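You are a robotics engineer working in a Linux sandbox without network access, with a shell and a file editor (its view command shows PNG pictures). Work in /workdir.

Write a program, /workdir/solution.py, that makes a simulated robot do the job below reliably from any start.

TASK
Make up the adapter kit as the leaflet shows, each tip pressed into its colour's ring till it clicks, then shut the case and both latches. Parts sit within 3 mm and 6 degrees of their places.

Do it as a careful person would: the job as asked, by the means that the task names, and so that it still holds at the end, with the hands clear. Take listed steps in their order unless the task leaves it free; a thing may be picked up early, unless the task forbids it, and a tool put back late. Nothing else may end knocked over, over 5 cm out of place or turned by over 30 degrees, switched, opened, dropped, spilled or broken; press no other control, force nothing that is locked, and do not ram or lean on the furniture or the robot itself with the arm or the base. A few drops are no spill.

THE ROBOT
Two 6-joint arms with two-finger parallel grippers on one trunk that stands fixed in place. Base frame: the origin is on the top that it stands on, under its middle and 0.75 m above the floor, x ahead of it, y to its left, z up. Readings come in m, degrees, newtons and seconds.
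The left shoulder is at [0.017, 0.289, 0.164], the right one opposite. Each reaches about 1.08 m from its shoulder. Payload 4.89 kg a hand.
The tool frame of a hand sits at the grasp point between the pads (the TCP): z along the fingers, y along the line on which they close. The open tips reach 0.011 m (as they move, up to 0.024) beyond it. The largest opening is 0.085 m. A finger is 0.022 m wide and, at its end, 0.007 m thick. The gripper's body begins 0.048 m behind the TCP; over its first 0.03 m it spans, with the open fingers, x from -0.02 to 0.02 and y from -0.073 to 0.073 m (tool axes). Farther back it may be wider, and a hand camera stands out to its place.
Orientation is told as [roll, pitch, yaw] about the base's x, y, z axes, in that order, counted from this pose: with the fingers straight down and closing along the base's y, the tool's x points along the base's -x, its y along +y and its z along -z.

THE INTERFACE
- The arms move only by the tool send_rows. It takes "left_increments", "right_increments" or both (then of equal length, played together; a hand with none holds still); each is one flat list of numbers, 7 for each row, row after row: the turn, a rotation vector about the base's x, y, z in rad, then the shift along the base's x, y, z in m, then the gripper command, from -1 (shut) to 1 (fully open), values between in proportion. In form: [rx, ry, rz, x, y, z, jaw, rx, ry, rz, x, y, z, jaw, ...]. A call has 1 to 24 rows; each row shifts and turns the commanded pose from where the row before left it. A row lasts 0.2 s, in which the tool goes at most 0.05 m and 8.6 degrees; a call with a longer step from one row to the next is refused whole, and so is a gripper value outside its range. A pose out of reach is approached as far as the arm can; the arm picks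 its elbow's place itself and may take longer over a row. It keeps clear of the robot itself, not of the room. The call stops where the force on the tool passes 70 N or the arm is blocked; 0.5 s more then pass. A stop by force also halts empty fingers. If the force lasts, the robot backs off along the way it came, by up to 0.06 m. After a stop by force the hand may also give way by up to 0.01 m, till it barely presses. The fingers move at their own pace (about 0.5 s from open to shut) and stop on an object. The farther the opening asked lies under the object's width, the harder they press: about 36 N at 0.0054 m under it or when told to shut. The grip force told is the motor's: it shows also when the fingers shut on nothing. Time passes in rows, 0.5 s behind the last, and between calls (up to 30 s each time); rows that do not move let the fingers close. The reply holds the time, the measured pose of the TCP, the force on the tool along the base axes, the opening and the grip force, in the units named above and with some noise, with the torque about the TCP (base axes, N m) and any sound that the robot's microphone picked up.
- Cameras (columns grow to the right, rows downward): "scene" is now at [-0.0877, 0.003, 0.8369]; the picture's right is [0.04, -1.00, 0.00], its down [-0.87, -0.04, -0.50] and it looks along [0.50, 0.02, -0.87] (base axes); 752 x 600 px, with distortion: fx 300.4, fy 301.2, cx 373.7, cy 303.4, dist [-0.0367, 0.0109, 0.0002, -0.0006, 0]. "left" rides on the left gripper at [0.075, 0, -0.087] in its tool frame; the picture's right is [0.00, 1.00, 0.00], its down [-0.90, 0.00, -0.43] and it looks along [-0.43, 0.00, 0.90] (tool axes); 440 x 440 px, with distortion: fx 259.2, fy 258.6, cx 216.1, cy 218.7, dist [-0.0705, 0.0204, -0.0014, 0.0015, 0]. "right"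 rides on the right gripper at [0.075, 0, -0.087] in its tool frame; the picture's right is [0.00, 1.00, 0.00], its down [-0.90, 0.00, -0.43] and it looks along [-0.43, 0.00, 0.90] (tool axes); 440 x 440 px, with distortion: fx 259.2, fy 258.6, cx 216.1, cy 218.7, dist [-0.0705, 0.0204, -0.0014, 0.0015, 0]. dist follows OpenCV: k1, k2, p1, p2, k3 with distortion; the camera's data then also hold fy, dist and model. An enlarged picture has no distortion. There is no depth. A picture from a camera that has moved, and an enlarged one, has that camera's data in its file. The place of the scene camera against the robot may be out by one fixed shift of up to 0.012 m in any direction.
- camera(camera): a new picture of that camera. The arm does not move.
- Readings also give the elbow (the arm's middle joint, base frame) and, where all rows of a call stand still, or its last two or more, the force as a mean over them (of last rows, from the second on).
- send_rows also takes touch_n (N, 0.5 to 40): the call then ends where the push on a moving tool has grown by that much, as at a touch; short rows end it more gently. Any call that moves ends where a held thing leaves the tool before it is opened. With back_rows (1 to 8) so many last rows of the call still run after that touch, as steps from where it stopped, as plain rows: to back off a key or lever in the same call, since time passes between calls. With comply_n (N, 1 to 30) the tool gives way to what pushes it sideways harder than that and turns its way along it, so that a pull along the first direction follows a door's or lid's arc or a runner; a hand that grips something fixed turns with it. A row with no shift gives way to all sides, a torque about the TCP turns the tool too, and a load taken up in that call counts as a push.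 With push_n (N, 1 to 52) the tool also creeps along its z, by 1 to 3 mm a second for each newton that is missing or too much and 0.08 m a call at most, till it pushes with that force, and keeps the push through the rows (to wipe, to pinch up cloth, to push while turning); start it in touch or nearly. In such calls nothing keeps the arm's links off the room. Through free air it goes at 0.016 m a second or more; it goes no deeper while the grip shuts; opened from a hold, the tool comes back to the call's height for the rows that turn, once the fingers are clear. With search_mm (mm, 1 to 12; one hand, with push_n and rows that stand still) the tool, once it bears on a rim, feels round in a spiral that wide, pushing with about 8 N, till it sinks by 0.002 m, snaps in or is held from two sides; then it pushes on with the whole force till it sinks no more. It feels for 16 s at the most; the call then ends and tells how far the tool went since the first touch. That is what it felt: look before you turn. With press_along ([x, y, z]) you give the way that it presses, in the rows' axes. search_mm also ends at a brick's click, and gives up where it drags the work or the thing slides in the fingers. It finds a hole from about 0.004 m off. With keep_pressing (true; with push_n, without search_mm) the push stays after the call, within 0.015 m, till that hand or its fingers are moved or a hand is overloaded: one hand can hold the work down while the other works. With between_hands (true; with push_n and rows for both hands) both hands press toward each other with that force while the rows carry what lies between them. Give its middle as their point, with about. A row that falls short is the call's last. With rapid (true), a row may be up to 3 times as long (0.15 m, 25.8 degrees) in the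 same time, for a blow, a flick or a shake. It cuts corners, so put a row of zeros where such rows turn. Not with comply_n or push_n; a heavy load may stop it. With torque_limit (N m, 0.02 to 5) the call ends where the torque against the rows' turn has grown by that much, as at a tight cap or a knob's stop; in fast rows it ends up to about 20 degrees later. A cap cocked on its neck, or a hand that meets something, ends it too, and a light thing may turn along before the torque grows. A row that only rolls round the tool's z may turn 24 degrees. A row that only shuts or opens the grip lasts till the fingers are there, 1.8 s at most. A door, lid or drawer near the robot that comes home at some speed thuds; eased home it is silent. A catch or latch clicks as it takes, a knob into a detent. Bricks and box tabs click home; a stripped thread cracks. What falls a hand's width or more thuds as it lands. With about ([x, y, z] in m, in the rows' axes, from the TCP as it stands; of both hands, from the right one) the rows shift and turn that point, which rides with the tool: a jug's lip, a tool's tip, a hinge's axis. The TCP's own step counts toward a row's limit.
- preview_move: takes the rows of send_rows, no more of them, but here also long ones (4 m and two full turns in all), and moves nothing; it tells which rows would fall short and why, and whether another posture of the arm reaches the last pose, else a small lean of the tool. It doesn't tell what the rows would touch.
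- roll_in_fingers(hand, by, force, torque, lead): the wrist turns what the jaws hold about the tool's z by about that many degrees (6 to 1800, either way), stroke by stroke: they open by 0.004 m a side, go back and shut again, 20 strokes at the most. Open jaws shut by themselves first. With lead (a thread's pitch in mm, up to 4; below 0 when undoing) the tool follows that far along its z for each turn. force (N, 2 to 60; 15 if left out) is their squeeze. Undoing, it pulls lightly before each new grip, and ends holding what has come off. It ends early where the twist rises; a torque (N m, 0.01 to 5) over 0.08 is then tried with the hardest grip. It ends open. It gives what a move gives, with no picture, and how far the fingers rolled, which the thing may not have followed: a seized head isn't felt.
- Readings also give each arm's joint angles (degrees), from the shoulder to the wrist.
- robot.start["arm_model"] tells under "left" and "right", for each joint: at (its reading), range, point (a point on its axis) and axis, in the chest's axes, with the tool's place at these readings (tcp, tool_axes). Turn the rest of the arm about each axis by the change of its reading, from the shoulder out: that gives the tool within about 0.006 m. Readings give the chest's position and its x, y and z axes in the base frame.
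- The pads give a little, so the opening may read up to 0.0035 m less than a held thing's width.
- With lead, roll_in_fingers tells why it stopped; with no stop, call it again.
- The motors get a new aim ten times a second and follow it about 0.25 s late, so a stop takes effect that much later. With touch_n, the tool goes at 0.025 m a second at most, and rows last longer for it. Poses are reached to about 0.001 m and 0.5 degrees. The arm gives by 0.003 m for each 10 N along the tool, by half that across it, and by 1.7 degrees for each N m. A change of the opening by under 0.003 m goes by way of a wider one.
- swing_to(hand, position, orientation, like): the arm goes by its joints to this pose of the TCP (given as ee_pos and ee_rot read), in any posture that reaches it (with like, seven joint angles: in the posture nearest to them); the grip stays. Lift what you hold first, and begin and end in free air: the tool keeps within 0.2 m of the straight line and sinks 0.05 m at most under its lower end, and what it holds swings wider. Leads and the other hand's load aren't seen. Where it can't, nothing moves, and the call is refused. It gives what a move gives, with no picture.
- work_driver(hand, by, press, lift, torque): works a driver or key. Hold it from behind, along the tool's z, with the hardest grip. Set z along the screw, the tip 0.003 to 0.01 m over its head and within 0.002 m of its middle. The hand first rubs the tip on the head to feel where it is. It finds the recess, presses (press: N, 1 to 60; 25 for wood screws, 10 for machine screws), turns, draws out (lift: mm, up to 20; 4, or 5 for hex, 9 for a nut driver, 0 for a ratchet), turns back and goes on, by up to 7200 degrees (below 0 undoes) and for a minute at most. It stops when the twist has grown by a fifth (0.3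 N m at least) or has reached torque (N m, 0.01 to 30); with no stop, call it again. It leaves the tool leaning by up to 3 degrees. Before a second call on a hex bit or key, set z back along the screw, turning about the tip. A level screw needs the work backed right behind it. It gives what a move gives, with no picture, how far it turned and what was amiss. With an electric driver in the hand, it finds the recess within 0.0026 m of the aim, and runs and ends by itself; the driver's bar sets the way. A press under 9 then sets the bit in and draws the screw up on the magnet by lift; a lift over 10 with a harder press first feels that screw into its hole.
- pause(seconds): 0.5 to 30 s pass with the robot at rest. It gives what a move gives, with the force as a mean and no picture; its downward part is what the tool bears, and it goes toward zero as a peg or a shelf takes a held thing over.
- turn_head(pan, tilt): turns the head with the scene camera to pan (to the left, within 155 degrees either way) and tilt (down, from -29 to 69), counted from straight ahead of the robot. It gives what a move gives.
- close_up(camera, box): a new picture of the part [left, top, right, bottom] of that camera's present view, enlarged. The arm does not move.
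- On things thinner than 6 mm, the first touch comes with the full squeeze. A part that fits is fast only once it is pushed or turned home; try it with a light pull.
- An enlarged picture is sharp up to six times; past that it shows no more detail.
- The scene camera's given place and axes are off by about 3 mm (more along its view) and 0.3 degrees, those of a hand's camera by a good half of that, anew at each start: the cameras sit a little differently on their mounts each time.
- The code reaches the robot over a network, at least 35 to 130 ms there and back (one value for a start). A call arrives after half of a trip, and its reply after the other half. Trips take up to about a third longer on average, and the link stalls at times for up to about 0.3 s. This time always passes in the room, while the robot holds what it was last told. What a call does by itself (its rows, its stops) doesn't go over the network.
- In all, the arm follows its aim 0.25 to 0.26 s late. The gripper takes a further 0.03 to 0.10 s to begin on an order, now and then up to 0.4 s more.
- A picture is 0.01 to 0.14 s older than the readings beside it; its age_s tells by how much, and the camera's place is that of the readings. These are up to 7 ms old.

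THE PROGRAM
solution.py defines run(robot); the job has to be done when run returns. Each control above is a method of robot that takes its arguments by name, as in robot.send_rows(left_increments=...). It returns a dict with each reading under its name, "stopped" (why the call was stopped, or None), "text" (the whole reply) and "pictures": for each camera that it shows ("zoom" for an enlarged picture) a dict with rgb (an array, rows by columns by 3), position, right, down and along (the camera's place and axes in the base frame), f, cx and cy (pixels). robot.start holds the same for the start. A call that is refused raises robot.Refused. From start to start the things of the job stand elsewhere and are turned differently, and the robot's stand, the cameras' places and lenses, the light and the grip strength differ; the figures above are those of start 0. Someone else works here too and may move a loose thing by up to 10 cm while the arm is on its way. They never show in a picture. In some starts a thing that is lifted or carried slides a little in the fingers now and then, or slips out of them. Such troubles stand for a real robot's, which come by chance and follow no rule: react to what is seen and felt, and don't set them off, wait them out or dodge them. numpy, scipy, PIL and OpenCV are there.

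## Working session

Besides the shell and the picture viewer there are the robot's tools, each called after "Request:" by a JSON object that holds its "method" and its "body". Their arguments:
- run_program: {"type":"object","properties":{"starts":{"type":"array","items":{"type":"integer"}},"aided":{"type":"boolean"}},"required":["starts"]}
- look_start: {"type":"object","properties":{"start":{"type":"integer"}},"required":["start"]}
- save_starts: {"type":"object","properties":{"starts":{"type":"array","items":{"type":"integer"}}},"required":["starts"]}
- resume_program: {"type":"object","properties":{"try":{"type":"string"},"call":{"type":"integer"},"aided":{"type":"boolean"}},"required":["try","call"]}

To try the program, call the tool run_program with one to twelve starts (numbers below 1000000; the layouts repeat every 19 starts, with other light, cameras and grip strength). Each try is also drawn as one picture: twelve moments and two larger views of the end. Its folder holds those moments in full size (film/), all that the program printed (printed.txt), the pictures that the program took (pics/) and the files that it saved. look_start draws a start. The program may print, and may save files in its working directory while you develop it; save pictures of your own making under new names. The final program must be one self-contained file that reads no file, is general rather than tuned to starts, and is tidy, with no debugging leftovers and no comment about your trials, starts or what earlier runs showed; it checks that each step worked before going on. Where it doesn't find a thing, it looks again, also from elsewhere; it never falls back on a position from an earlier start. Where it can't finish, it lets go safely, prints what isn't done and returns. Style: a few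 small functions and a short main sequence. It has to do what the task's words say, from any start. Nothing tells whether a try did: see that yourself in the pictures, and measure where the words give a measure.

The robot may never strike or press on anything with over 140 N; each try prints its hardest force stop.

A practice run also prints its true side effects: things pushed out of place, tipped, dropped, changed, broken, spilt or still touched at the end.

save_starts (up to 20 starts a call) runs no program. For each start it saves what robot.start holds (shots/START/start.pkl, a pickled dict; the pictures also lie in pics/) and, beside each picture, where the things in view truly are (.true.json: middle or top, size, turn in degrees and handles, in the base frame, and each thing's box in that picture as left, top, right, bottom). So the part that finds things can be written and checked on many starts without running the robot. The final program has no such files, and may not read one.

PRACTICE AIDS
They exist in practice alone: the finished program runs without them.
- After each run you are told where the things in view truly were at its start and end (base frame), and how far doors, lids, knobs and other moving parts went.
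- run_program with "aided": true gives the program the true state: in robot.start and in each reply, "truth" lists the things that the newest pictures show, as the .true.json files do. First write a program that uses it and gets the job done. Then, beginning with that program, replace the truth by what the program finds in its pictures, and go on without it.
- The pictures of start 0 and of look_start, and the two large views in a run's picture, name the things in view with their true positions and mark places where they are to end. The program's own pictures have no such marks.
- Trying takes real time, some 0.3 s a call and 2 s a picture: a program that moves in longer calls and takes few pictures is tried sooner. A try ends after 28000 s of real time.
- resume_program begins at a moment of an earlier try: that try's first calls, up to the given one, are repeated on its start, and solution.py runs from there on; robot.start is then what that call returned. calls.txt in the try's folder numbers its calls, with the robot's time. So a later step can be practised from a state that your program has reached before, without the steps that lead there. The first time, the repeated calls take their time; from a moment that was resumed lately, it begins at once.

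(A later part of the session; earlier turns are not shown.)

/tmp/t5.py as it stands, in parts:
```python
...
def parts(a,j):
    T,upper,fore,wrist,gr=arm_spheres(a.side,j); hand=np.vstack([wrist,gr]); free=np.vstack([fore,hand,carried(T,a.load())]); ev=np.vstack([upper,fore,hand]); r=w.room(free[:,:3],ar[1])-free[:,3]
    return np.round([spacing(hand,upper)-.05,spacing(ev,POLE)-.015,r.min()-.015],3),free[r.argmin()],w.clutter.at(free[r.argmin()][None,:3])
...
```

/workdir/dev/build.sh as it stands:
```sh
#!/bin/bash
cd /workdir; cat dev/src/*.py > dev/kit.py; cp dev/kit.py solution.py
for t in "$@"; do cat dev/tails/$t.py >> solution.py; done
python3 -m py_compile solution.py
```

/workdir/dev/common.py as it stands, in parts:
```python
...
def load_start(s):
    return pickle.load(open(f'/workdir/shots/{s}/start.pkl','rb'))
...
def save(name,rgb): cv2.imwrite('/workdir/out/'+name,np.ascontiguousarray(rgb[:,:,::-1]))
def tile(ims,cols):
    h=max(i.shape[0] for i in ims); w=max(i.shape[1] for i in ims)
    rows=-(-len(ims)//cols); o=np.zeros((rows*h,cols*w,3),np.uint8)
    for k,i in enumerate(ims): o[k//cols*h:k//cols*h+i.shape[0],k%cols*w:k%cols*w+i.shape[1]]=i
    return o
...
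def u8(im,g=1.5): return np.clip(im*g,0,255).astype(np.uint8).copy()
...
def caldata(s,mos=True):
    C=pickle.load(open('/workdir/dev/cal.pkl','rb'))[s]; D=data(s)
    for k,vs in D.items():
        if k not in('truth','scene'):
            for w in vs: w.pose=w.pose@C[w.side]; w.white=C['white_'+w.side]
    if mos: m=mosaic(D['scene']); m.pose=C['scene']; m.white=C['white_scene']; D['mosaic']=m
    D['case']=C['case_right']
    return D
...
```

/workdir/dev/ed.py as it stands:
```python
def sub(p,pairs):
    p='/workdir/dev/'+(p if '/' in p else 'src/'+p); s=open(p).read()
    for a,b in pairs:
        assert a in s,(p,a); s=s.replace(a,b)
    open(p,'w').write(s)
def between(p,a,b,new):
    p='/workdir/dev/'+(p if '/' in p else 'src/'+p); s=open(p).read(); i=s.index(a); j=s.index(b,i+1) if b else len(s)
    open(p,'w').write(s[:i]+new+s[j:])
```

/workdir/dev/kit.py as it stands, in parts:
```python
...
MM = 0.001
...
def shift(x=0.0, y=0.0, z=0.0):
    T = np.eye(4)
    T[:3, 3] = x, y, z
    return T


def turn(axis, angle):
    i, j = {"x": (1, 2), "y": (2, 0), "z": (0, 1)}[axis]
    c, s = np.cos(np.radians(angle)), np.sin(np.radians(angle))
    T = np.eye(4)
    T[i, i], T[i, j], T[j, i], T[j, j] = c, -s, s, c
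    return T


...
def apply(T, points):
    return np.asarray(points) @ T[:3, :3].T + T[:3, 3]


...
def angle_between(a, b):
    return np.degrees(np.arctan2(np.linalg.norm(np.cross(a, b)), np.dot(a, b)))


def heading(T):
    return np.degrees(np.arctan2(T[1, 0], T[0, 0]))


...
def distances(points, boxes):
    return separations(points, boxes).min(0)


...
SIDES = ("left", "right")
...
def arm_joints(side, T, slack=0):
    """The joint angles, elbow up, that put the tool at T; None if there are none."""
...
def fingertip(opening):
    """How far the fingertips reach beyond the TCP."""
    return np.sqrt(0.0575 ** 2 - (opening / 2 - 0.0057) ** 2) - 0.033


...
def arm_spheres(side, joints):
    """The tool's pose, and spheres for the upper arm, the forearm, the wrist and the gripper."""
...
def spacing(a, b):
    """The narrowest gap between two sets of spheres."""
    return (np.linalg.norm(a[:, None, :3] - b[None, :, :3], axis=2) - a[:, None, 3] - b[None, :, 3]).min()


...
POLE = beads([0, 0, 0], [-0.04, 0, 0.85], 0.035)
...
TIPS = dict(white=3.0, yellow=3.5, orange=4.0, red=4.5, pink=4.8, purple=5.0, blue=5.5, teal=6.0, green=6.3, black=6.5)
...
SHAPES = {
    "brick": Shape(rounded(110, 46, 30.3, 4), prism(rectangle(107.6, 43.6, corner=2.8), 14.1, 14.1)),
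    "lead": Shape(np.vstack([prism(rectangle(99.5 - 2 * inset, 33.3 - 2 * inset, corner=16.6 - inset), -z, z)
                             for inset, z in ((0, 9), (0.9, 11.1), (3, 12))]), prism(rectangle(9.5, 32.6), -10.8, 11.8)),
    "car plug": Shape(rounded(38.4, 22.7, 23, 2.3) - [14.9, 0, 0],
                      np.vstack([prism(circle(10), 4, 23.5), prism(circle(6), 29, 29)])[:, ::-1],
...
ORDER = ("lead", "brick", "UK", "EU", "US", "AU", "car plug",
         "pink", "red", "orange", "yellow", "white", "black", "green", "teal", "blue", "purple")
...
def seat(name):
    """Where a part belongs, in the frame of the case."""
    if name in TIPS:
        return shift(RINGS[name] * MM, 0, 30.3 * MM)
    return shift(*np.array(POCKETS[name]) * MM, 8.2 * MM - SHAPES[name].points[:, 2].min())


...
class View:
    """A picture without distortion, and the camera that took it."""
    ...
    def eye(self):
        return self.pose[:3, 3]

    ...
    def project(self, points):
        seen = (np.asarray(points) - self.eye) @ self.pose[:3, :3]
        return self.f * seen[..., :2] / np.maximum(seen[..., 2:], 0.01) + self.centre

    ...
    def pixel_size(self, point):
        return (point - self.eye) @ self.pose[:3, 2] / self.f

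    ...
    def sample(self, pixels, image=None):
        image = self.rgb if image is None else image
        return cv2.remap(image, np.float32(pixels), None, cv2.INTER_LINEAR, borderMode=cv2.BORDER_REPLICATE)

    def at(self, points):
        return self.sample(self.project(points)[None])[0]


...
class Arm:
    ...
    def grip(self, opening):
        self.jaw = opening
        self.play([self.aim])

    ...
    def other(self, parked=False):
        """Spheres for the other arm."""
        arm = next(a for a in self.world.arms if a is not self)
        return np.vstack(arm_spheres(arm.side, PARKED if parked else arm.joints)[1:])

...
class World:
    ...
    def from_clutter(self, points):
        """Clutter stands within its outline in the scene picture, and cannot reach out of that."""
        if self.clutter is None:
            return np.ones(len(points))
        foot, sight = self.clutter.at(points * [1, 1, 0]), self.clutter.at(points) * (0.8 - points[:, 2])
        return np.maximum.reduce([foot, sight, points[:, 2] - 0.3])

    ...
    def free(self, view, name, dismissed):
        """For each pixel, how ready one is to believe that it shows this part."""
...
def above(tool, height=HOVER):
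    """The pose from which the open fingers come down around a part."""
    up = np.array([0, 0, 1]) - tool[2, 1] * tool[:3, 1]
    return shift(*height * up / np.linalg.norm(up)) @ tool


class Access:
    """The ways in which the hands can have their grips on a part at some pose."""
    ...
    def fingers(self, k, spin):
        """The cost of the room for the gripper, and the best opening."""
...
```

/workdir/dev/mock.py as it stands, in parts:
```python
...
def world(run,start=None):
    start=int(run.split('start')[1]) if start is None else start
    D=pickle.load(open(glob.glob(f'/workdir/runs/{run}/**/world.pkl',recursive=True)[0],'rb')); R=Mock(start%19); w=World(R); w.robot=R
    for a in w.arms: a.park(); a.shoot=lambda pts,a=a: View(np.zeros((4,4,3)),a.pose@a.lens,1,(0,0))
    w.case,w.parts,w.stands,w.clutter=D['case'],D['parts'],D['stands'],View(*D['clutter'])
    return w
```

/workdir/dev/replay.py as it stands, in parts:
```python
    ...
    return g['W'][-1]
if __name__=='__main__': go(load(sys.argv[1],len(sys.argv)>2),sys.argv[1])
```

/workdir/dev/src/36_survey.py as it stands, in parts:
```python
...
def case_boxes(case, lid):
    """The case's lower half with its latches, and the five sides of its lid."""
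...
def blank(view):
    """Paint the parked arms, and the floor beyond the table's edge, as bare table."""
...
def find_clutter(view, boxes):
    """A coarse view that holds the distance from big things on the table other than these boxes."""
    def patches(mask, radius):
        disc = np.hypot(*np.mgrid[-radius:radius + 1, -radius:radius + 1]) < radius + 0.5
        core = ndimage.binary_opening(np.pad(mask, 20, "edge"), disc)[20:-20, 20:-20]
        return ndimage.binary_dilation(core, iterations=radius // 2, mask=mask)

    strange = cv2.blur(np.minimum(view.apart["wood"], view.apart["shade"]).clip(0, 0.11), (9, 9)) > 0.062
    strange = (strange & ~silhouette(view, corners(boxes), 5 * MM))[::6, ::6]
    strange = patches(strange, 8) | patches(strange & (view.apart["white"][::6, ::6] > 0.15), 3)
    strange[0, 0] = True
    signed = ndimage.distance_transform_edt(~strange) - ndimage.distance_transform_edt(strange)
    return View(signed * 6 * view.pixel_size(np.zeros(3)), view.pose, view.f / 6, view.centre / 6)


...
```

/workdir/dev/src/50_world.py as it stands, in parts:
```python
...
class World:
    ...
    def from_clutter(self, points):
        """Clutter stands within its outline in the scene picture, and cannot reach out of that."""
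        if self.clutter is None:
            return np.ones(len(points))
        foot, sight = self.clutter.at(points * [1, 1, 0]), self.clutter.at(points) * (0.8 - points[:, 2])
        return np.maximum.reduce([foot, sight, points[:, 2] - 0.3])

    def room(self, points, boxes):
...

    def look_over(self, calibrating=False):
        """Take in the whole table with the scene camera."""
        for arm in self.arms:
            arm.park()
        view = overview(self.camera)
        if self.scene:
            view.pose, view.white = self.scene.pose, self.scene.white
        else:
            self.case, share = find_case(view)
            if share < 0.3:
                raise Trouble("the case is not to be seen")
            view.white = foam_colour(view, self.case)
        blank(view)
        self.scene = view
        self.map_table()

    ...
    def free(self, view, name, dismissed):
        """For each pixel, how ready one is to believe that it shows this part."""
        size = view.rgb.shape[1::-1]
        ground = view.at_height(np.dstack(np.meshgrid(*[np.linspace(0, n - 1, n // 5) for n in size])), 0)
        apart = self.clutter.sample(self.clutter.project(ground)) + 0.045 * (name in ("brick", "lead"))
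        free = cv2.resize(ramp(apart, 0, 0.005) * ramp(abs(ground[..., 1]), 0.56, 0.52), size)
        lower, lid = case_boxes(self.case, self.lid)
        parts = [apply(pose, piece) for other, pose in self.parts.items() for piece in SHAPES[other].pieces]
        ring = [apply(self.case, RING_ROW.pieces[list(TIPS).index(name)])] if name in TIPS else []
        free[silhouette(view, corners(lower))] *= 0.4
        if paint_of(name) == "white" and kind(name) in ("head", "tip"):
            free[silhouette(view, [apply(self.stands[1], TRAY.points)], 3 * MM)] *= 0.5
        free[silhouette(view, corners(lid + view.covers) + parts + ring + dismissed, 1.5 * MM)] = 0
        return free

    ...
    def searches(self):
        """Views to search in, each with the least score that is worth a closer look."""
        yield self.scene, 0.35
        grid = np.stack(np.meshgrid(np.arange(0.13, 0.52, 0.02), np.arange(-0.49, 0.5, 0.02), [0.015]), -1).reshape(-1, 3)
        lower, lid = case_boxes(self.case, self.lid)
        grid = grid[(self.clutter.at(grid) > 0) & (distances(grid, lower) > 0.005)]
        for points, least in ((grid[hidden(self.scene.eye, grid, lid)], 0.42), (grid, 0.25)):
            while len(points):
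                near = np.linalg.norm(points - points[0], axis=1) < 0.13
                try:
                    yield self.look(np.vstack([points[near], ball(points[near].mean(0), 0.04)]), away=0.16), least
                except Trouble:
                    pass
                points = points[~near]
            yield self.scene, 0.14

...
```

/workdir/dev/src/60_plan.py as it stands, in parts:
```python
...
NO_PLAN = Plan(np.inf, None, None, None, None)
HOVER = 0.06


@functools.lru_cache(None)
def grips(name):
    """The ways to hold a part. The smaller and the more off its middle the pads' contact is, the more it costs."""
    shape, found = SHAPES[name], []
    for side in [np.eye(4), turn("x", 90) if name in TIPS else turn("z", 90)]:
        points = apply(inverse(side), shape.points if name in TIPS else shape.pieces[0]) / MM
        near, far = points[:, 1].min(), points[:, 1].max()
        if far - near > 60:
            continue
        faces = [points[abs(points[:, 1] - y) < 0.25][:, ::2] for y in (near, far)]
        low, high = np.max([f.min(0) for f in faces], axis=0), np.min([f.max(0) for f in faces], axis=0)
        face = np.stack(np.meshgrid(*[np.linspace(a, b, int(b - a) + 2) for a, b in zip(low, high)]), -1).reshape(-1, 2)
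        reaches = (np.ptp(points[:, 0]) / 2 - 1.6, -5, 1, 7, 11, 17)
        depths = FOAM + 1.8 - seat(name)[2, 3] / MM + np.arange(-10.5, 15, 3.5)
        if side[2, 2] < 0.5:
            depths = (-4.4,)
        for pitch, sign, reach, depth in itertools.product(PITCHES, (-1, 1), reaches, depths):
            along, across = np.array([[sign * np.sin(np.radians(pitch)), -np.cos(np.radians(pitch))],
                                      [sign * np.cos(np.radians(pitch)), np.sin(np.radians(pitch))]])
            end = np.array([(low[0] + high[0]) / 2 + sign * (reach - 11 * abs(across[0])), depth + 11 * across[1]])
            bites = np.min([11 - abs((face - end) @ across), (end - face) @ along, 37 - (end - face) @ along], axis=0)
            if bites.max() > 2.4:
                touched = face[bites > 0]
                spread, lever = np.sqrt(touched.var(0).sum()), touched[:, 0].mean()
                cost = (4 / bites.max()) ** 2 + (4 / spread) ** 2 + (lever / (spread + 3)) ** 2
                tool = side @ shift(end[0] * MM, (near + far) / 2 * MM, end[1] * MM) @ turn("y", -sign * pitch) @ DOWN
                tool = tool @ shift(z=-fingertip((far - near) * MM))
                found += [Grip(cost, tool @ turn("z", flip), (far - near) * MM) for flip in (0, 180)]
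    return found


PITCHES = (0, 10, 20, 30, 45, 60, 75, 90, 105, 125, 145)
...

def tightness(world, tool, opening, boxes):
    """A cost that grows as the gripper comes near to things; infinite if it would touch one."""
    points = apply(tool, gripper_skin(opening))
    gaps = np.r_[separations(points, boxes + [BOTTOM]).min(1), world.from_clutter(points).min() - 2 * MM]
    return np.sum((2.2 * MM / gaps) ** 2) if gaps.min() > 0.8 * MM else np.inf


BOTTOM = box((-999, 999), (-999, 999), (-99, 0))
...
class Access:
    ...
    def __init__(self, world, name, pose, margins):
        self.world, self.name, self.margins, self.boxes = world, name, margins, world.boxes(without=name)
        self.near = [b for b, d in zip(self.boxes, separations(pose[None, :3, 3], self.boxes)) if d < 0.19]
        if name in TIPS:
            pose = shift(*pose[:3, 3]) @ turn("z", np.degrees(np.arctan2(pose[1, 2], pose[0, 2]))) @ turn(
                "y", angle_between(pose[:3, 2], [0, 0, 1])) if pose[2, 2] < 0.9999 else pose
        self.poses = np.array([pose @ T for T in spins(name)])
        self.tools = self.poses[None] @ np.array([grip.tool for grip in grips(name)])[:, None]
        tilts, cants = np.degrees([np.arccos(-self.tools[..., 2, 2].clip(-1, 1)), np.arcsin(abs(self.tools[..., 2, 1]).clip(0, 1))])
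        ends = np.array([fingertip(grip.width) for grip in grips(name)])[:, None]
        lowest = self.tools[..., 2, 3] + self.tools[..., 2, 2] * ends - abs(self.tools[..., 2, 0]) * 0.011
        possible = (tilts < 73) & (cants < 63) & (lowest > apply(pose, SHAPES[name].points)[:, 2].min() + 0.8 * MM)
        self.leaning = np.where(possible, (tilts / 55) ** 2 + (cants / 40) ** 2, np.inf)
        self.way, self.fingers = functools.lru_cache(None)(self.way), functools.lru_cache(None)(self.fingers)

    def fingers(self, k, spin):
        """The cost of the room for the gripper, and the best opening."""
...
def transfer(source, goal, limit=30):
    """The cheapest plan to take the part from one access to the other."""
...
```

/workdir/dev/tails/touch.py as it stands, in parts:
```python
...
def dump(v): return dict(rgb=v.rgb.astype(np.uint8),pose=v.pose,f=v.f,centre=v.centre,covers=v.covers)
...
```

View /workdir/start0/pics/000_scene.png

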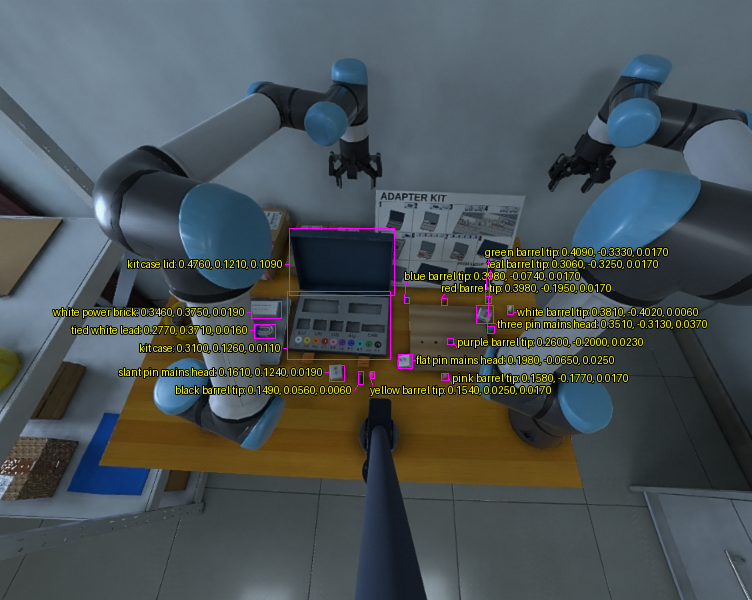

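```bash
cd /workdir/dev; export OMP_NUM_THREADS=1; cat > /tmp/p2.py <<'E'
import sys; sys.path.insert(0,'/workdir/dev')
from mock import *
s=load_start(0); print(s.keys())
for side in SIDES:
    m=s['arm_model'][side]
    print(side, json.dumps(m,default=lambda a: np.round(a,3).tolist())[:1600])
for s in range(19):
    w=world(f'off/{s}',s)
    out=[]
    for n,P in w.parts.items():
        p=P[:3,3]; d=[np.hypot(p[0]-0.06,p[1]-y) for y in (0.42,-0.42)]
        if min(d)<0.27: out.append(f"{n}/{angle_between(P[:3,2],[0,0,1]):.0f}({p[0]:.2f},{p[1]:.2f} d{min(d):.2f})")
    print(s,' '.join(out))
E
python3 /tmp/p2.py
```

```text
dict_keys(['stopped', 'text', 'time', 'left_ee_pos', 'left_ee_rot', 'left_wrist_force', 'left_torque', 'left_opening', 'left_grasp_force', 'left_joint angles', 'left_elbow', 'right_ee_pos', 'right_ee_rot', 'right_wrist_force', 'right_torque', 'right_opening', 'right_grasp_force', 'right_joint angles', 'right_elbow', 'chest position', 'chest axes', 'head pan, tilt', 'pictures', 'arm_model'])
left {"at": [18.17, 23.25, 0.0, 74.87, 98.12, 90.0, 18.16], "range": [[-170.0, 170.0], [-95.0, 112.0], [0.0, 0.0], [2.0, 164.0], [-66.0, 273.0], [-170.0, 170.0], [-175.0, 175.0]], "point": [[0.06, 0.42, 0.0], [0.017, 0.2889, 0.0], [0.017, 0.2889, 0.0], [0.2172, 0.361, 0.3905], [0.5859, 0.24, 0.3351], [0.5463, 0.1193, 0.3351], [0.6413, 0.0881, 0.2351]], "axis": [[0.0, 0.0, -1.0], [0.3119, 0.9501, 0.0], [0.0, 0.0, 0.0], [0.3119, 0.9501, 0.0], [-0.3119, -0.9501, 0.0], [0.9501, -0.3119, 0.0], [0.0, 0.0, 1.0]], "slides": [false, false, false, false, false, false, false], "tcp": [0.6413, 0.0881, 0.0931], "tool_axes": [[-1.0, 0.0002, 0.0], [0.0002, 1.0, 0.0], [0.0, 0.0, -1.0]]}
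right {"at": [-22.3, 8.81, 0.0, 89.59, 98.41, 89.99, -22.29], "range": [[-170.0, 170.0], [-95.0, 112.0], [0.0, 0.0], [2.0, 164.0], [-66.0, 273.0], [-170.0, 170.0], [-175.0, 175.0]], "point": [[0.06, -0.42, 0.0], [0.1124, -0.2923, 0.0], [0.1124, -0.2923, 0.0], [0.1229, -0.4382, 0.42], [0.4817, -0.5854, 0.3627], [0.5299, -0.4679, 0.3627], [0.6224, -0.5059, 0.2628]], "axis": [[0.0, 0.0, 1.0], [0.3795, 0.9252, 0.0], [0.0, 0.0, 0.0], [0.3795, 0.9252, 0.0], [-0.3795, -0.9252, 0.0], [-0.9252, 0.3795, -0.0002], [0.0003, 0.0001, -1.0]], "slides": [false, false, false, false, false, false, false], "tcp": [0.6224, -0.5059, 0.1207], "tool_axes": [[-1.0, 0.0003, -0.0003], [0.0003, 1.0, 0.0001], [0.0003, 0.0001, -1.0]]}
0 lead/0(0.28,0.37 d0.22) EU/24(0.18,-0.33 d0.15) car plug/0(0.23,0.48 d0.18) pink/0(0.16,-0.18 d0.26) orange/0(0.18,-0.38 d0.13) teal/0(0.31,-0.33 d0.26)
1 lead/0(0.28,0.37 d0.22) car plug/0(0.19,0.48 d0.14) yellow/0(0.28,-0.33 d0.24) black/0(0.21,-0.39 d0.15) purple/90(0.15,-0.24 d0.20)
2 UK/0(0.20,-0.38 d0.15) car plug/0(0.26,0.34 d0.21) pink/0(0.21,-0.33 d0.17) orange/0(0.29,-0.38 d0.24) yellow/0(0.30,-0.41 d0.24) blue/0(0.26,-0.45 d0.20)
3 US/21(0.20,-0.23 d0.24) car plug/0(0.26,0.34 d0.21) pink/0(0.32,-0.42 d0.26) orange/0(0.21,-0.34 d0.17) white/90(0.20,-0.28 d0.19) teal/0(0.23,-0.42 d0.17) blue/0(0.32,-0.47 d0.27)
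4 car plug/0(0.20,0.41 d0.14) yellow/90(0.20,-0.30 d0.18) teal/0(0.29,-0.44 d0.24) blue/0(0.26,-0.41 d0.20)
5 lead/0(0.21,0.43 d0.15) UK/0(0.23,-0.42 d0.17) EU/21(0.20,-0.32 d0.18) car plug/0(0.27,0.35 d0.22) teal/0(0.30,-0.41 d0.24)
6 lead/0(0.31,0.34 d0.26) US/28(0.21,-0.34 d0.17) orange/0(0.22,-0.41 d0.16) white/90(0.19,-0.26 d0.21) teal/0(0.29,-0.41 d0.23)
7 lead/0(0.32,0.33 d0.27) US/0(0.20,-0.38 d0.15) yellow/0(0.27,-0.42 d0.21) teal/90(0.19,-0.27 d0.20)
8 US/0(0.23,-0.24 d0.24) car plug/0(0.30,0.33 d0.26) pink/0(0.21,-0.35 d0.17) orange/0(0.21,-0.19 d0.27) white/90(0.30,-0.43 d0.24) teal/0(0.21,-0.44 d0.15) blue/0(0.28,-0.39 d0.23)
9 US/0(0.31,-0.41 d0.25) car plug/0(0.27,0.34 d0.23) pink/0(0.21,-0.30 d0.19) teal/0(0.20,-0.27 d0.21) blue/0(0.20,-0.19 d0.27) purple/0(0.21,-0.22 d0.25)
10 lead/0(0.28,0.37 d0.22) UK/0(0.26,-0.35 d0.21) US/0(0.22,-0.23 d0.25) yellow/0(0.19,-0.38 d0.14) white/90(0.31,-0.38 d0.26) teal/0(0.32,-0.35 d0.27) purple/0(0.16,-0.23 d0.21)
11 UK/0(0.24,-0.26 d0.24) car plug/0(0.24,0.33 d0.20) red/0(0.26,-0.38 d0.20) white/90(0.21,-0.21 d0.26) teal/90(0.19,-0.35 d0.15)
12 lead/0(0.26,0.39 d0.20) brick/0(0.33,0.40 d0.27) UK/21(0.26,-0.34 d0.22) car plug/0(0.18,0.37 d0.13) red/90(0.21,-0.35 d0.16) teal/0(0.16,-0.26 d0.19) blue/0(0.15,-0.20 d0.24)
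13 lead/0(0.22,0.41 d0.16) US/0(0.25,-0.23 d0.27) pink/0(0.20,-0.37 d0.15) orange/0(0.25,-0.39 d0.20) yellow/0(0.15,-0.20 d0.24) white/90(0.19,-0.35 d0.15) black/0(0.31,-0.37 d0.26)
14 lead/0(0.29,0.40 d0.23) EU/25(0.16,-0.33 d0.13) car plug/0(0.21,0.28 d0.20) pink/0(0.24,-0.41 d0.19) red/0(0.22,-0.33 d0.18) orange/0(0.16,-0.25 d0.19) white/90(0.26,-0.33 d0.22) black/0(0.31,-0.36 d0.25)
15 lead/0(0.27,0.40 d0.21) UK/0(0.25,-0.37 d0.20) car plug/0(0.23,0.44 d0.17) orange/0(0.16,-0.20 d0.24) blue/0(0.17,-0.37 d0.12) purple/90(0.15,-0.29 d0.15)
16 lead/0(0.27,0.39 d0.21) EU/0(0.30,-0.30 d0.27) US/0(0.17,-0.35 d0.13) car plug/0(0.21,0.40 d0.15) red/0(0.16,-0.19 d0.25) yellow/0(0.32,-0.41 d0.26) white/90(0.15,-0.26 d0.18) green/0(0.31,-0.36 d0.25) teal/0(0.25,-0.41 d0.19)
17 lead/0(0.30,0.34 d0.25) US/0(0.25,-0.40 d0.19) car plug/0(0.22,0.42 d0.16) pink/0(0.21,-0.32 d0.18) red/0(0.31,-0.38 d0.25)
18 lead/0(0.29,0.49 d0.24) US/0(0.24,-0.34 d0.20) car plug/0(0.28,0.36 d0.23) white/90(0.28,-0.41 d0.22) blue/0(0.21,-0.23 d0.25)
```

```bash
cd /workdir/dev; export OMP_NUM_THREADS=1; cat > diag.py <<'E'
from mock import *
def terms(arm,joints,other,boxes):
    T, upper, fore, wrist, gripper = arm_spheres(arm.side, joints); w=arm.world
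    hand = np.vstack([wrist, gripper]); free = np.vstack([fore, wrist]); every = np.vstack([upper, fore, hand])
    p,r=free[:,:3],free[:,3]
    return dict(self=spacing(hand, upper) - 0.05, pole=spacing(every, POLE) - 0.015, other=spacing(every, other) - 0.06,
      boxes=(distances(p,boxes)-r).min()-0.015, clutter=(w.from_clutter(p)-r).min()-0.015, table=(p[:,2]-r).min()-0.015, upper=(distances(upper[-16:, :3], boxes) - upper[-16:, 3]).min() - 0.02)
def diag(w,n,A,ks=None,fingers=True):
    for arm in w.arms:
        res=[]; other=arm.other(parked=True); tot=ik=0
        for k,sp in np.argwhere(np.isfinite(A.leaning)):
            if ks is not None and k not in ks: continue
            tot+=1
            tool=A.tools[k,sp]; lo,hi=arm_joints(arm.side,tool),arm_joints(arm.side,above(tool))
            if lo is None or hi is None: continue
            ik+=1
            if fingers and A.fingers(k,sp)[0]==np.inf: continue
            a,b=terms(arm,lo,other,A.boxes),terms(arm,hi,other,A.boxes); t={x:min(a[x],b[x]) for x in a}; key=min(t,key=t.get)
            res.append((round(t[key]*1000),key,round(angle_between(tool[:3,2],[0,0,-1]))))
        res.sort(reverse=True); seen=[]
        for r in res:
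            if r[1:] not in [x[1:] for x in seen]: seen.append(r)
        print('  ',arm.side,tot,'ik',ik,'fingers',len(res),seen[:5])
if __name__=='__main__':
  for a in sys.argv[1:]:
    s,n=a.split(':'); s=int(s); w=world(f'off/{s}',s)
    for m in ORDER[:ORDER.index(n)]: w.parts[m]=w.case@seat(m); w.packed.append(m)
    print(s,n,np.round(w.parts[n][:3,3]*1000),round(heading(w.parts[n])),np.round(w.parts[n][:3,2],2)); diag(w,n,Access(w,n,w.parts[n],(0.007,0.004,0.0025)))
E
python3 diag.py "0:car plug" 0:black 0:white 1:purple 1:white "1:car plug"
```

```text
Traceback (most recent call last):
  File "/workdir/dev/diag.py", line 25, in <module>
    for a in sys.argv[1:]:
             ^^^
NameError: name 'sys' is not defined. Did you forget to import 'sys'?
```

```bash
cd /workdir/dev; export OMP_NUM_THREADS=1; sed -i '1i import sys' diag.py; python3 diag.py "0:car plug" 0:black 0:white 1:purple 1:white "1:car plug"
```

```text
0 car plug [231. 480.  12.] 11 [0. 0. 1.]
   left 2284 ik 512 fingers 42 [(-17, 'self', 70), (-22, 'clutter', 30), (-24, 'clutter', 20), (-50, 'self', 30), (-64, 'self', 35)]
   right 2284 ik 1058 fingers 418 [(-27, 'other', 60), (-28, 'other', 55), (-28, 'other', 45), (-28, 'boxes', 60), (-31, 'other', 35)]
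0 black [144.  55.   6.] -81 [-0.99 -0.16 -0.  ]
   left 3444 ik 2446 fingers 284 [(83, 'boxes', 15), (79, 'pole', 15), (69, 'pole', 0), (61, 'boxes', 35), (31, 'self', 15)]
   right 3444 ik 2896 fingers 284 [(76, 'pole', 15), (61, 'boxes', 35), (18, 'pole', 0), (1, 'clutter', 55), (-57, 'pole', 70)]
0 white [ 385. -405.    6.] -118 [ 0.88 -0.47 -0.  ]
   left 3216 ik 1402 fingers 262 [(12, 'clutter', 15), (-1, 'pole', 35), (-21, 'pole', 55), (-35, 'clutter', 5), (-41, 'clutter', 0)]
   right 3216 ik 2522 fingers 277 [(43, 'self', 15), (38, 'clutter', 5), (35, 'self', 10), (30, 'clutter', 0), (22, 'self', 20)]
1 purple [ 151. -237.    6.] -88 [-1.   -0.03  0.  ]
   left 3344 ik 2724 fingers 286 [(28, 'other', 35), (18, 'other', 15), (-2, 'clutter', 55), (-6, 'other', 0), (-95, 'other', 30)]
   right 3344 ik 1532 fingers 72 [(30, 'self', 55), (30, 'boxes', 55), (25, 'self', 35), (16, 'self', 15)]
1 white [167. -77.   6.] 112 [-0.93 -0.38  0.  ]
   left 3216 ik 2876 fingers 202 [(76, 'pole', 15), (66, 'other', 15), (62, 'boxes', 35), (58, 'pole', 10), (58, 'other', 20)]
   right 3216 ik 2246 fingers 275 [(83, 'pole', 15), (83, 'boxes', 15), (80, 'pole', 0), (80, 'boxes', 0), (76, 'self', 5)]
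1 car plug [193. 477.  12.] -175 [0. 0. 1.]
   left 2284 ik 466 fingers 260 [(1, 'clutter', 20), (-4, 'self', 70), (-4, 'self', 20), (-9, 'self', 60), (-13, 'clutter', 30)]
   right 2284 ik 1058 fingers 488 [(-38, 'pole', 15), (-39, 'other', 15), (-40, 'other', 10), (-41, 'other', 60), (-41, 'other', 55)]
```

```bash
cd /workdir/dev; export OMP_NUM_THREADS=1; cat common.py | head -80; cat > /tmp/p3.py <<'E'
import sys; sys.path.insert(0,'/workdir/dev')
from mock import *
ims=[]
for s in map(int,sys.argv[1:]):
    w=world(f'off/{s}',s); m=caldata(s)['mosaic']; im=u8(m.rgb*1.3).copy()
    c=cv2.resize(w.clutter.rgb,im.shape[1::-1])<0
    im[c^ndimage.binary_erosion(c,iterations=3)]=(255,0,0)
    ims.append(cv2.resize(im,None,fx=.5,fy=.5,interpolation=cv2.INTER_AREA))
save('o',tile(ims,2))
E
rm -f ../out/o.png; python3 /tmp/p3.py 0 1 4 12 15 16; ls ../out | head
```

```text
import numpy as np, cv2, pickle, json, glob, os
def load_start(s):
    return pickle.load(open(f'/workdir/shots/{s}/start.pkl','rb'))
def truth(s):
    t={}
    for c in ['scene','left','right']:
        for x in json.load(open(f'/workdir/shots/{s}/pics/000_{c}.true.json'))['things']: t[x['name']]=x
    return t
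def load_pic(path):
    p=json.load(open(path.replace('.png','.json')))
    for k in ['position','right','down','along','dist']:
        if k in p: p[k]=np.array(p[k])
    p['rgb']=cv2.imread(path)[:,:,::-1].copy()
    return p
def project(p,P):
    P=np.asarray(P,float)-p['position']
    z=P@p['along']; x=P@p['right']/z; y=P@p['down']/z
    if p.get('dist') is not None:
        k1,k2,p1,p2,k3=p['dist']; r2=x*x+y*y; g=1+k1*r2+k2*r2*r2+k3*r2**3
        x,y=x*g+2*p1*x*y+p2*(r2+2*x*x), y*g+p1*(r2+2*y*y)+2*p2*x*y
    return np.stack([p['f']*x+p['cx'],p.get('fy',p['f'])*y+p['cy']],-1)-0.5
def ortho(p,x0,x1,y0,y1,res,z=0):
    xs=np.arange(x1,x0,-res); ys=np.arange(y1,y0,-res)
    X,Y=np.meshgrid(xs,ys,indexing='ij')
    uv=project(p,np.stack([X,Y,np.full_like(X,z)],-1)).astype(np.float32)
    return cv2.remap(p['rgb'],uv[...,0],uv[...,1],cv2.INTER_CUBIC)
def save(name,rgb): cv2.imwrite('/workdir/out/'+name,np.ascontiguousarray(rgb[:,:,::-1]))
def tile(ims,cols):
    h=max(i.shape[0] for i in ims); w=max(i.shape[1] for i in ims)
    rows=-(-len(ims)//cols); o=np.zeros((rows*h,cols*w,3),np.uint8)
    for k,i in enumerate(ims): o[k//cols*h:k//cols*h+i.shape[0],k%cols*w:k%cols*w+i.shape[1]]=i
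    return o
from scipy.spatial.transform import Rotation as Rot
def fix(p,x):
    A=np.stack([p['right'],p['down'],p['along']],1); q=dict(p)
    q['position']=p['position']+A@x[:3]; B=A@Rot.from_rotvec(x[3:6]).as_matrix()
    q['right'],q['down'],q['along']=B.T; return q
def runpic(r,i): return load_pic(glob.glob(f'/workdir/runs/{r:03d}_*/pics/{i:03d}_*.png')[0])
def plane(p,o,ex,ey,x0,x1,y0,y1,res,gain=1.5,grid=10,lines=True):
    "view on plane o+X ex+Y ey (mm) with a grid"
    xs=np.arange(x0,x1,res); ys=np.arange(y1,y0,-res); X,Y=np.meshgrid(xs,ys)
    P=np.array(o)+X[...,None]*np.array(ex)/1000+Y[...,None]*np.array(ey)/1000
    uv=project(p,P).astype(np.float32)
    im=cv2.remap(p['rgb'],uv[...,0],uv[...,1],cv2.INTER_CUBIC)
    if not grid: return im
    im=np.clip(im*gain,0,255).astype(np.uint8).copy()
    for k in range(int(np.ceil(x0/grid))*grid,int(x1),grid):
        u=int(round((k-x0)/res)); im[::(6 if lines else 9999),u:u+1]=(255,0,0); cv2.putText(im,str(k),(u-8,10),0,0.35,(255,255,0),1)
    for k in range(int(np.ceil(y0/grid))*grid,int(y1),grid):
        v=int(round((y1-k)/res)); im[v:v+1,::(6 if lines else 9999)]=(255,0,0); cv2.putText(im,str(k),(1,v+4),0,0.35,(255,255,0),1)
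    return im
def data(s):
    import kit
    f=sorted(glob.glob(f'/workdir/runs/*_start{s}/**/data.pkl',recursive=True))[-1]
    D=pickle.load(open(f,'rb')); out={'truth':D.pop('truth')}; S=load_start(s)
    off={a:np.array(S['pictures'][a]['position'])-S[a+'_ee_pos']-Rot.from_euler('xyz',S[a+'_ee_rot'],degrees=True).apply([-0.075,0,0.0872]) for a in('left','right')}
    for k,vs in D.items():
        out[k]=[]
        for v in vs:
            w=kit.View(v['rgb'],v['pose'],v['f'],v['centre'],v['covers']); w.side=v.get('side'); out[k].append(w)
            if w.side: w.pose=kit.shift(*-off[w.side])@w.pose
    return out
def u8(im,g=1.5): return np.clip(im*g,0,255).astype(np.uint8).copy()
def mosaic(views,res=0.0007):
    from kit import shift,View
    eye=views[0].eye; pose=shift(*eye); pose[:3,:3]=[[0,-1,0],[-1,0,0],[0,0,-1]]
    W,H=int(1.16/res),int(0.58/res)
    out=View(np.zeros((H,W,3)),pose,eye[2]/res,((0.58-eye[1])/res,(0.66-eye[0])/res))
    v,u=np.mgrid[:H,:W]; P=np.stack([0.66-v*res,0.58-u*res,0*u],-1)
    for b in (-6,0):
      for w in views:
        px=w.project(P); ok=w.inside(px,b); out.rgb[ok]=w.sample(px)[ok]
    return out
def draw(im,shape,pose,view,col=(255,0,255),k=1,pitch=0.0008):
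    from kit import outline,apply
    p,n,o=outline(shape,pose,view,pitch)
    for u in (view.project(apply(pose,p))+0.5)*k-0.5:
        x,y=int(round(u[0])),int(round(u[1]))
        if 0<=x<im.shape[1] and 0<=y<im.shape[0]: im[y,x]=col
    return im
a0.png
a1.png
a2.png
eval.txt
o2.png
sheet.pngTraceback (most recent call last):
  File "/tmp/p3.py", line 9, in <module>
    save('o',tile(ims,2))
    ~~~~^^^^^^^^^^^^^^^^^
  File "/workdir/dev/common.py", line 27, in save
    def save(name,rgb): cv2.imwrite('/workdir/out/'+name,np.ascontiguousarray(rgb[:,:,::-1]))
                        ~~~~~~~~~~~^^^^^^^^^^^^^^^^^^^^^^^^^^^^^^^^^^^^^^^^^^^^^^^^^^^^^^^^^^
cv2.error: OpenCV(4.12.0) /io/opencv/modules/imgcodecs/src/loadsave.cpp:1051: error: (-2:Unspecified error) could not find a writer for the specified extension in function 'imwrite_'
```

```bash
cd /workdir/dev; export OMP_NUM_THREADS=1; sed -i "s/save('o',/save('o.png',/; s/u8(m.rgb\*1.3)/u8(m.rgb,1.3)/" /tmp/p3.py; python3 /tmp/p3.py 0 1 4 12 15 16; ls ../out | head
```

```text
a0.png
a1.png
a2.png
eval.txt
o.png
o2.png
sheet.png
```

View /workdir/out/o.png

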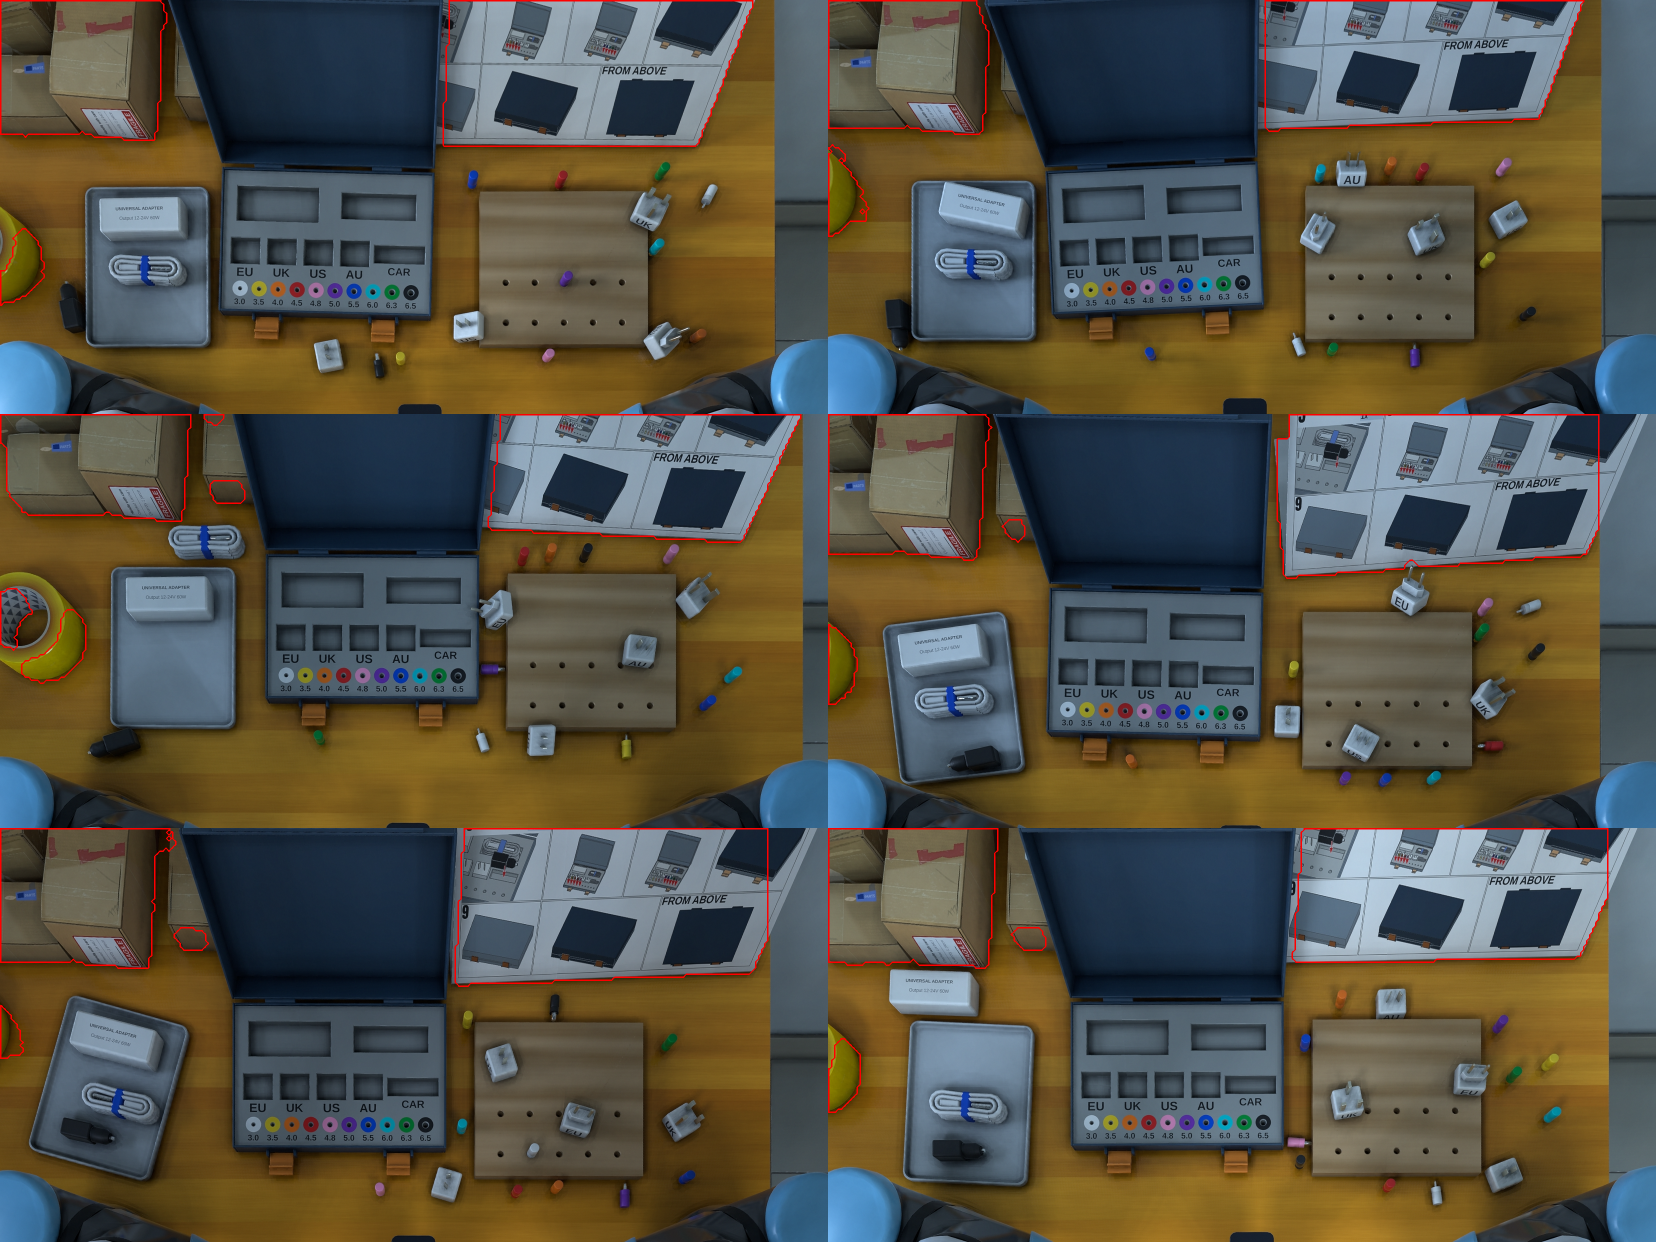

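```bash
cd /workdir/dev; export OMP_NUM_THREADS=1; python3 - <<'E'
from ed import *
sub('36_survey.py',[('''    """A coarse view that holds the distance from big things on the table other than these boxes."""''',
'''    """A coarse view that holds the distances from any clutter, and from such as is big enough to be tall."""'''),
("""    strange[0, 0] = True
    signed = ndimage.distance_transform_edt(~strange) - ndimage.distance_transform_edt(strange)
    return View(signed * 6 * view.pixel_size(np.zeros(3)), view.pose, view.f / 6, view.centre / 6)
""","""    strange[0, 0], size = True, 6 * view.pixel_size(np.zeros(3))
    _, labels, stats, _ = cv2.connectedComponentsWithStats(np.uint8(strange))
    big = strange & ((stats[:, 1] == 0) | (stats[:, 2:4].max(1) * size > 0.16))[labels]
    signed = [ndimage.distance_transform_edt(~mask) - ndimage.distance_transform_edt(mask) for mask in (strange, big)]
    return View(np.dstack(signed) * size, view.pose, view.f / 6, view.centre / 6)
""")])
sub('50_world.py',[("""        foot, sight = self.clutter.at(points * [1, 1, 0]), self.clutter.at(points) * (0.8 - points[:, 2])
        return np.maximum.reduce([foot, sight, points[:, 2] - 0.3])
""","""        foot, sight = self.clutter.at(points * [1, 1, 0]), self.clutter.at(points) * (0.8 - points[:, 2:])
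        return np.maximum.reduce([foot, sight, points[:, 2:] - [0.08, 0.3]]).min(1)
"""),
("self.clutter.sample(self.clutter.project(ground)) +","self.clutter.sample(self.clutter.project(ground))[..., 0] +"),
("(self.clutter.at(grid) > 0)","(self.from_clutter(grid) > 0)"),
("def look_over(self, calibrating=False)","def look_over(self)")])
sub('60_plan.py',[("itertools.product(PITCHES, (-1, 1), reaches, depths)","itertools.product(PITCHES, (1,) if name in TIPS else (-1, 1), reaches, depths)"),
("""        ends = np.array([fingertip(grip.width) for grip in grips(name)])[:, None]
        lowest = self.tools[..., 2, 3] + self.tools[..., 2, 2] * ends - abs(self.tools[..., 2, 0]) * 0.011
        possible = (tilts < 73) & (cants < 63) & (lowest > apply(pose, SHAPES[name].points)[:, 2].min() + 0.8 * MM)
""","""        possible = (tilts < 73) & (cants < 63)
        ends = np.array([pad_ends(grip.width) for grip in grips(name)])[np.nonzero(possible)[0]]
        ends = ends @ self.tools[possible][:, :3].transpose(0, 2, 1)
        possible[possible] = distances(ends.reshape(-1, 3), self.near + [BOTTOM]).reshape(-1, 8).min(1) > 0.8 * MM
"""),
('''def tightness(''','''@functools.lru_cache(None)
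def pad_ends(opening):
    return np.array([[x, s * (opening / 2 + y), fingertip(opening), 1] for x in (-0.011, 0.011) for y in (0, 0.0075) for s in (-1, 1)])


def tightness('''),
])
open('src/60_plan.py','a').write('''

def stages(world, name, pose):
    """Poses on the board in which a part can be set down to be taken anew, the roomiest place first."""
    board, others = world.stands[0], [b for other, at in world.parts.items() if other != name for b in SHAPES[other].boxes(at)]
    places = apply(board, np.array([[x, y, 16] for x in (-60, -20, 20, 60) for y in (-50, 15, 55)]) * MM)
    room = np.minimum(distances(places, others + sum(case_boxes(world.case, world.lid), [])), world.from_clutter(places))
    rating = np.minimum(room, 0.08) - 0.1 * np.linalg.norm(places - [0.3, -0.1, 0], axis=1)
    attitude = turn("y", 90) if name in TIPS and pose[2, 2] < 0.9 else np.eye(4)
    rise = -apply(attitude, SHAPES[name].points)[:, 2].min()
    return [[shift(*place) @ shift(z=rise) @ turn("z", yaw) @ attitude for yaw in range(0, 360, 45)]
            for place in places[np.argsort(-rating)[:3]]]


def choose(world, name):
    """The plan for a part's next move, and whether that leads to its seat."""
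    source = Access(world, name, world.parts[name], TAKING)
    goal = Access(world, name, world.case @ seat(name), LEAVING)
    direct, choice = transfer(source, goal, 40), (np.inf, NO_PLAN)
    for poses in stages(world, name, world.parts[name]):
        for pose in poses:
            if min(direct.cost, choice[0]) > 13:
                stage = Access(world, name, pose, TAKING)
                onward = transfer(stage, goal, 15)
                plan = transfer(source, stage, 60) if onward.arm else NO_PLAN
                choice = min(choice, (plan.cost + onward.cost, plan), key=lambda option: option[0])
        if min(direct.cost, choice[0]) < 30:
            break
    return (direct, True) if direct.cost < choice[0] + 3 else (choice[1], False)
''')
sub('60_plan.py',[("HOVER = 0.06\n","HOVER = 0.06\nTAKING, LEAVING = (0.007, 0.004, 0.0025), (0.004, 0.002)  # how far each open finger may stand off the part\n")])
E
cat > evalplan.py <<'E'
import sys,time
from mock import *
from multiprocessing import Pool
cv2.setNumThreads(1)
def one(s):
    w=world(f'off/{s}',s); out=[]; T=0
    for n in ORDER:
      for k in range(2):
        t=time.process_time(); p,direct=choose(w,n); t=time.process_time()-t; T+=t
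        tilt=angle_between(w.parts[n][:3,2],[0,0,1])
        if not p.arm: out.append(f'NO {n}/{tilt:.0f} {t:.0f}s')
        elif p.cost>8 or t>4 or not direct or k: out.append(f"{'' if direct else 'STAGE '}{n}/{tilt:.0f} {p.arm.side[0]} {p.grip.cost:.1f}+{p.pick.cost:.1f}+{p.put.cost:.1f} p{angle_between(p.grip.tool[:3,2],[0,0,-1]):.0f} {t:.0f}s")
        if direct or not p.arm: break
        w.parts[n]=p.put.part
      w.parts[n]=w.case@seat(n); w.packed.append(n)
    print(s,f'{T:.0f}s','; '.join(out),flush=True)
Pool(2).map(one,[int(a) for a in sys.argv[1:]] or range(19),1)
E
./build.sh; cat > /tmp/p4.py <<'E'
import sys; sys.path.insert(0,'/workdir/dev')
from mock import *
for s in range(19):
    w=world(f'off/{s}',s); m=caldata(s)['mosaic']; blank(m); w.clutter=find_clutter(m,w.boxes())
    pickle.dump(dict(parts=w.parts,case=w.case,stands=w.stands,clutter=(w.clutter.rgb,w.clutter.pose,w.clutter.f,w.clutter.centre)),open(f'/workdir/runs/off/{s}/world.pkl','wb'))
E
sed -i 's/    w.case,w.parts,w.stands,w.clutter=D\[.case.\]/    w.case,w.parts,w.stands,w.clutter=D["case"]/' mock.py; time python3 /tmp/p4.py; time python3 evalplan.py 0 1
```

```text
Traceback (most recent call last):
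  File "/tmp/p4.py", line 4, in <module>
    w=world(f'off/{s}',s); m=caldata(s)['mosaic']; blank(m); w.clutter=find_clutter(m,w.boxes())
                                                                       ~~~~~~~~~~~~^^^^^^^^^^^^^
  File "/workdir/dev/kit.py", line 804, in find_clutter
    strange = cv2.blur(np.minimum(view.apart["wood"], view.apart["shade"]).clip(0, 0.11), (9, 9)) > 0.062
                                  ~~~~~~~~~~^^^^^^^^
TypeError: 'NoneType' object is not subscriptable

real	0m1.919s
user	0m1.751s
sys	0m0.236s
multiprocessing.pool.RemoteTraceback: 
"""
Traceback (most recent call last):
  File "/workdir/dev/evalplan.py", line 9, in one
    t=time.process_time(); p,direct=choose(w,n); t=time.process_time()-t; T+=t
                                    ~~~~~~^^^^^
  File "/workdir/dev/kit.py", line 1283, in choose
    direct, choice = transfer(source, goal, 40), (np.inf, NO_PLAN)
                     ~~~~~~~~^^^^^^^^^^^^^^^^^^
  File "/workdir/dev/kit.py", line 1259, in transfer
    pick = source.way(k, arm)
  File "/workdir/dev/kit.py", line 1245, in way
    slack = min(arm.slack(joints, other, self.boxes) for joints in (low, high))
  File "/workdir/dev/kit.py", line 1245, in <genexpr>
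    slack = min(arm.slack(joints, other, self.boxes) for joints in (low, high))
                ~~~~~~~~~^^^^^^^^^^^^^^^^^^^^^^^^^^^
  File "/workdir/dev/kit.py", line 894, in slack
    (self.world.room(free[:, :3], boxes) - free[:, 3]).min() - 0.015,
     ~~~~~~~~~~~~~~~^^^^^^^^^^^^^^^^^^^^
  File "/workdir/dev/kit.py", line 1006, in room
    return np.minimum.reduce([distances(points, boxes), self.from_clutter(points),
                                                        ~~~~~~~~~~~~~~~~~^^^^^^^^
  File "/workdir/dev/kit.py", line 1001, in from_clutter
    return np.maximum.reduce([foot, sight, points[:, 2:] - [0.08, 0.3]]).min(1)
           ~~~~~~~~~~~~~~~~~^^^^^^^^^^^^^^^^^^^^^^^^^^^^^^^^^^^^^^^^^^^^
ValueError: setting an array element with a sequence. The requested array has an inhomogeneous shape after 2 dimensions. The detected shape was (3, 25) + inhomogeneous part.
"""

The above exception was the direct cause of the following exception:

Traceback (most recent call last):
  File "/workdir/dev/evalplan.py", line 17, in <module>
    Pool(2).map(one,[int(a) for a in sys.argv[1:]] or range(19),1)
    ~~~~~~~~~~~^^^^^^^^^^^^^^^^^^^^^^^^^^^^^^^^^^^^^^^^^^^^^^^^^^^
ValueError: setting an array element with a sequence. The requested array has an inhomogeneous shape after 2 dimensions. The detected shape was (3, 25) + inhomogeneous part.

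real	0m0.590s
user	0m0.636s
sys	0m0.120s
```

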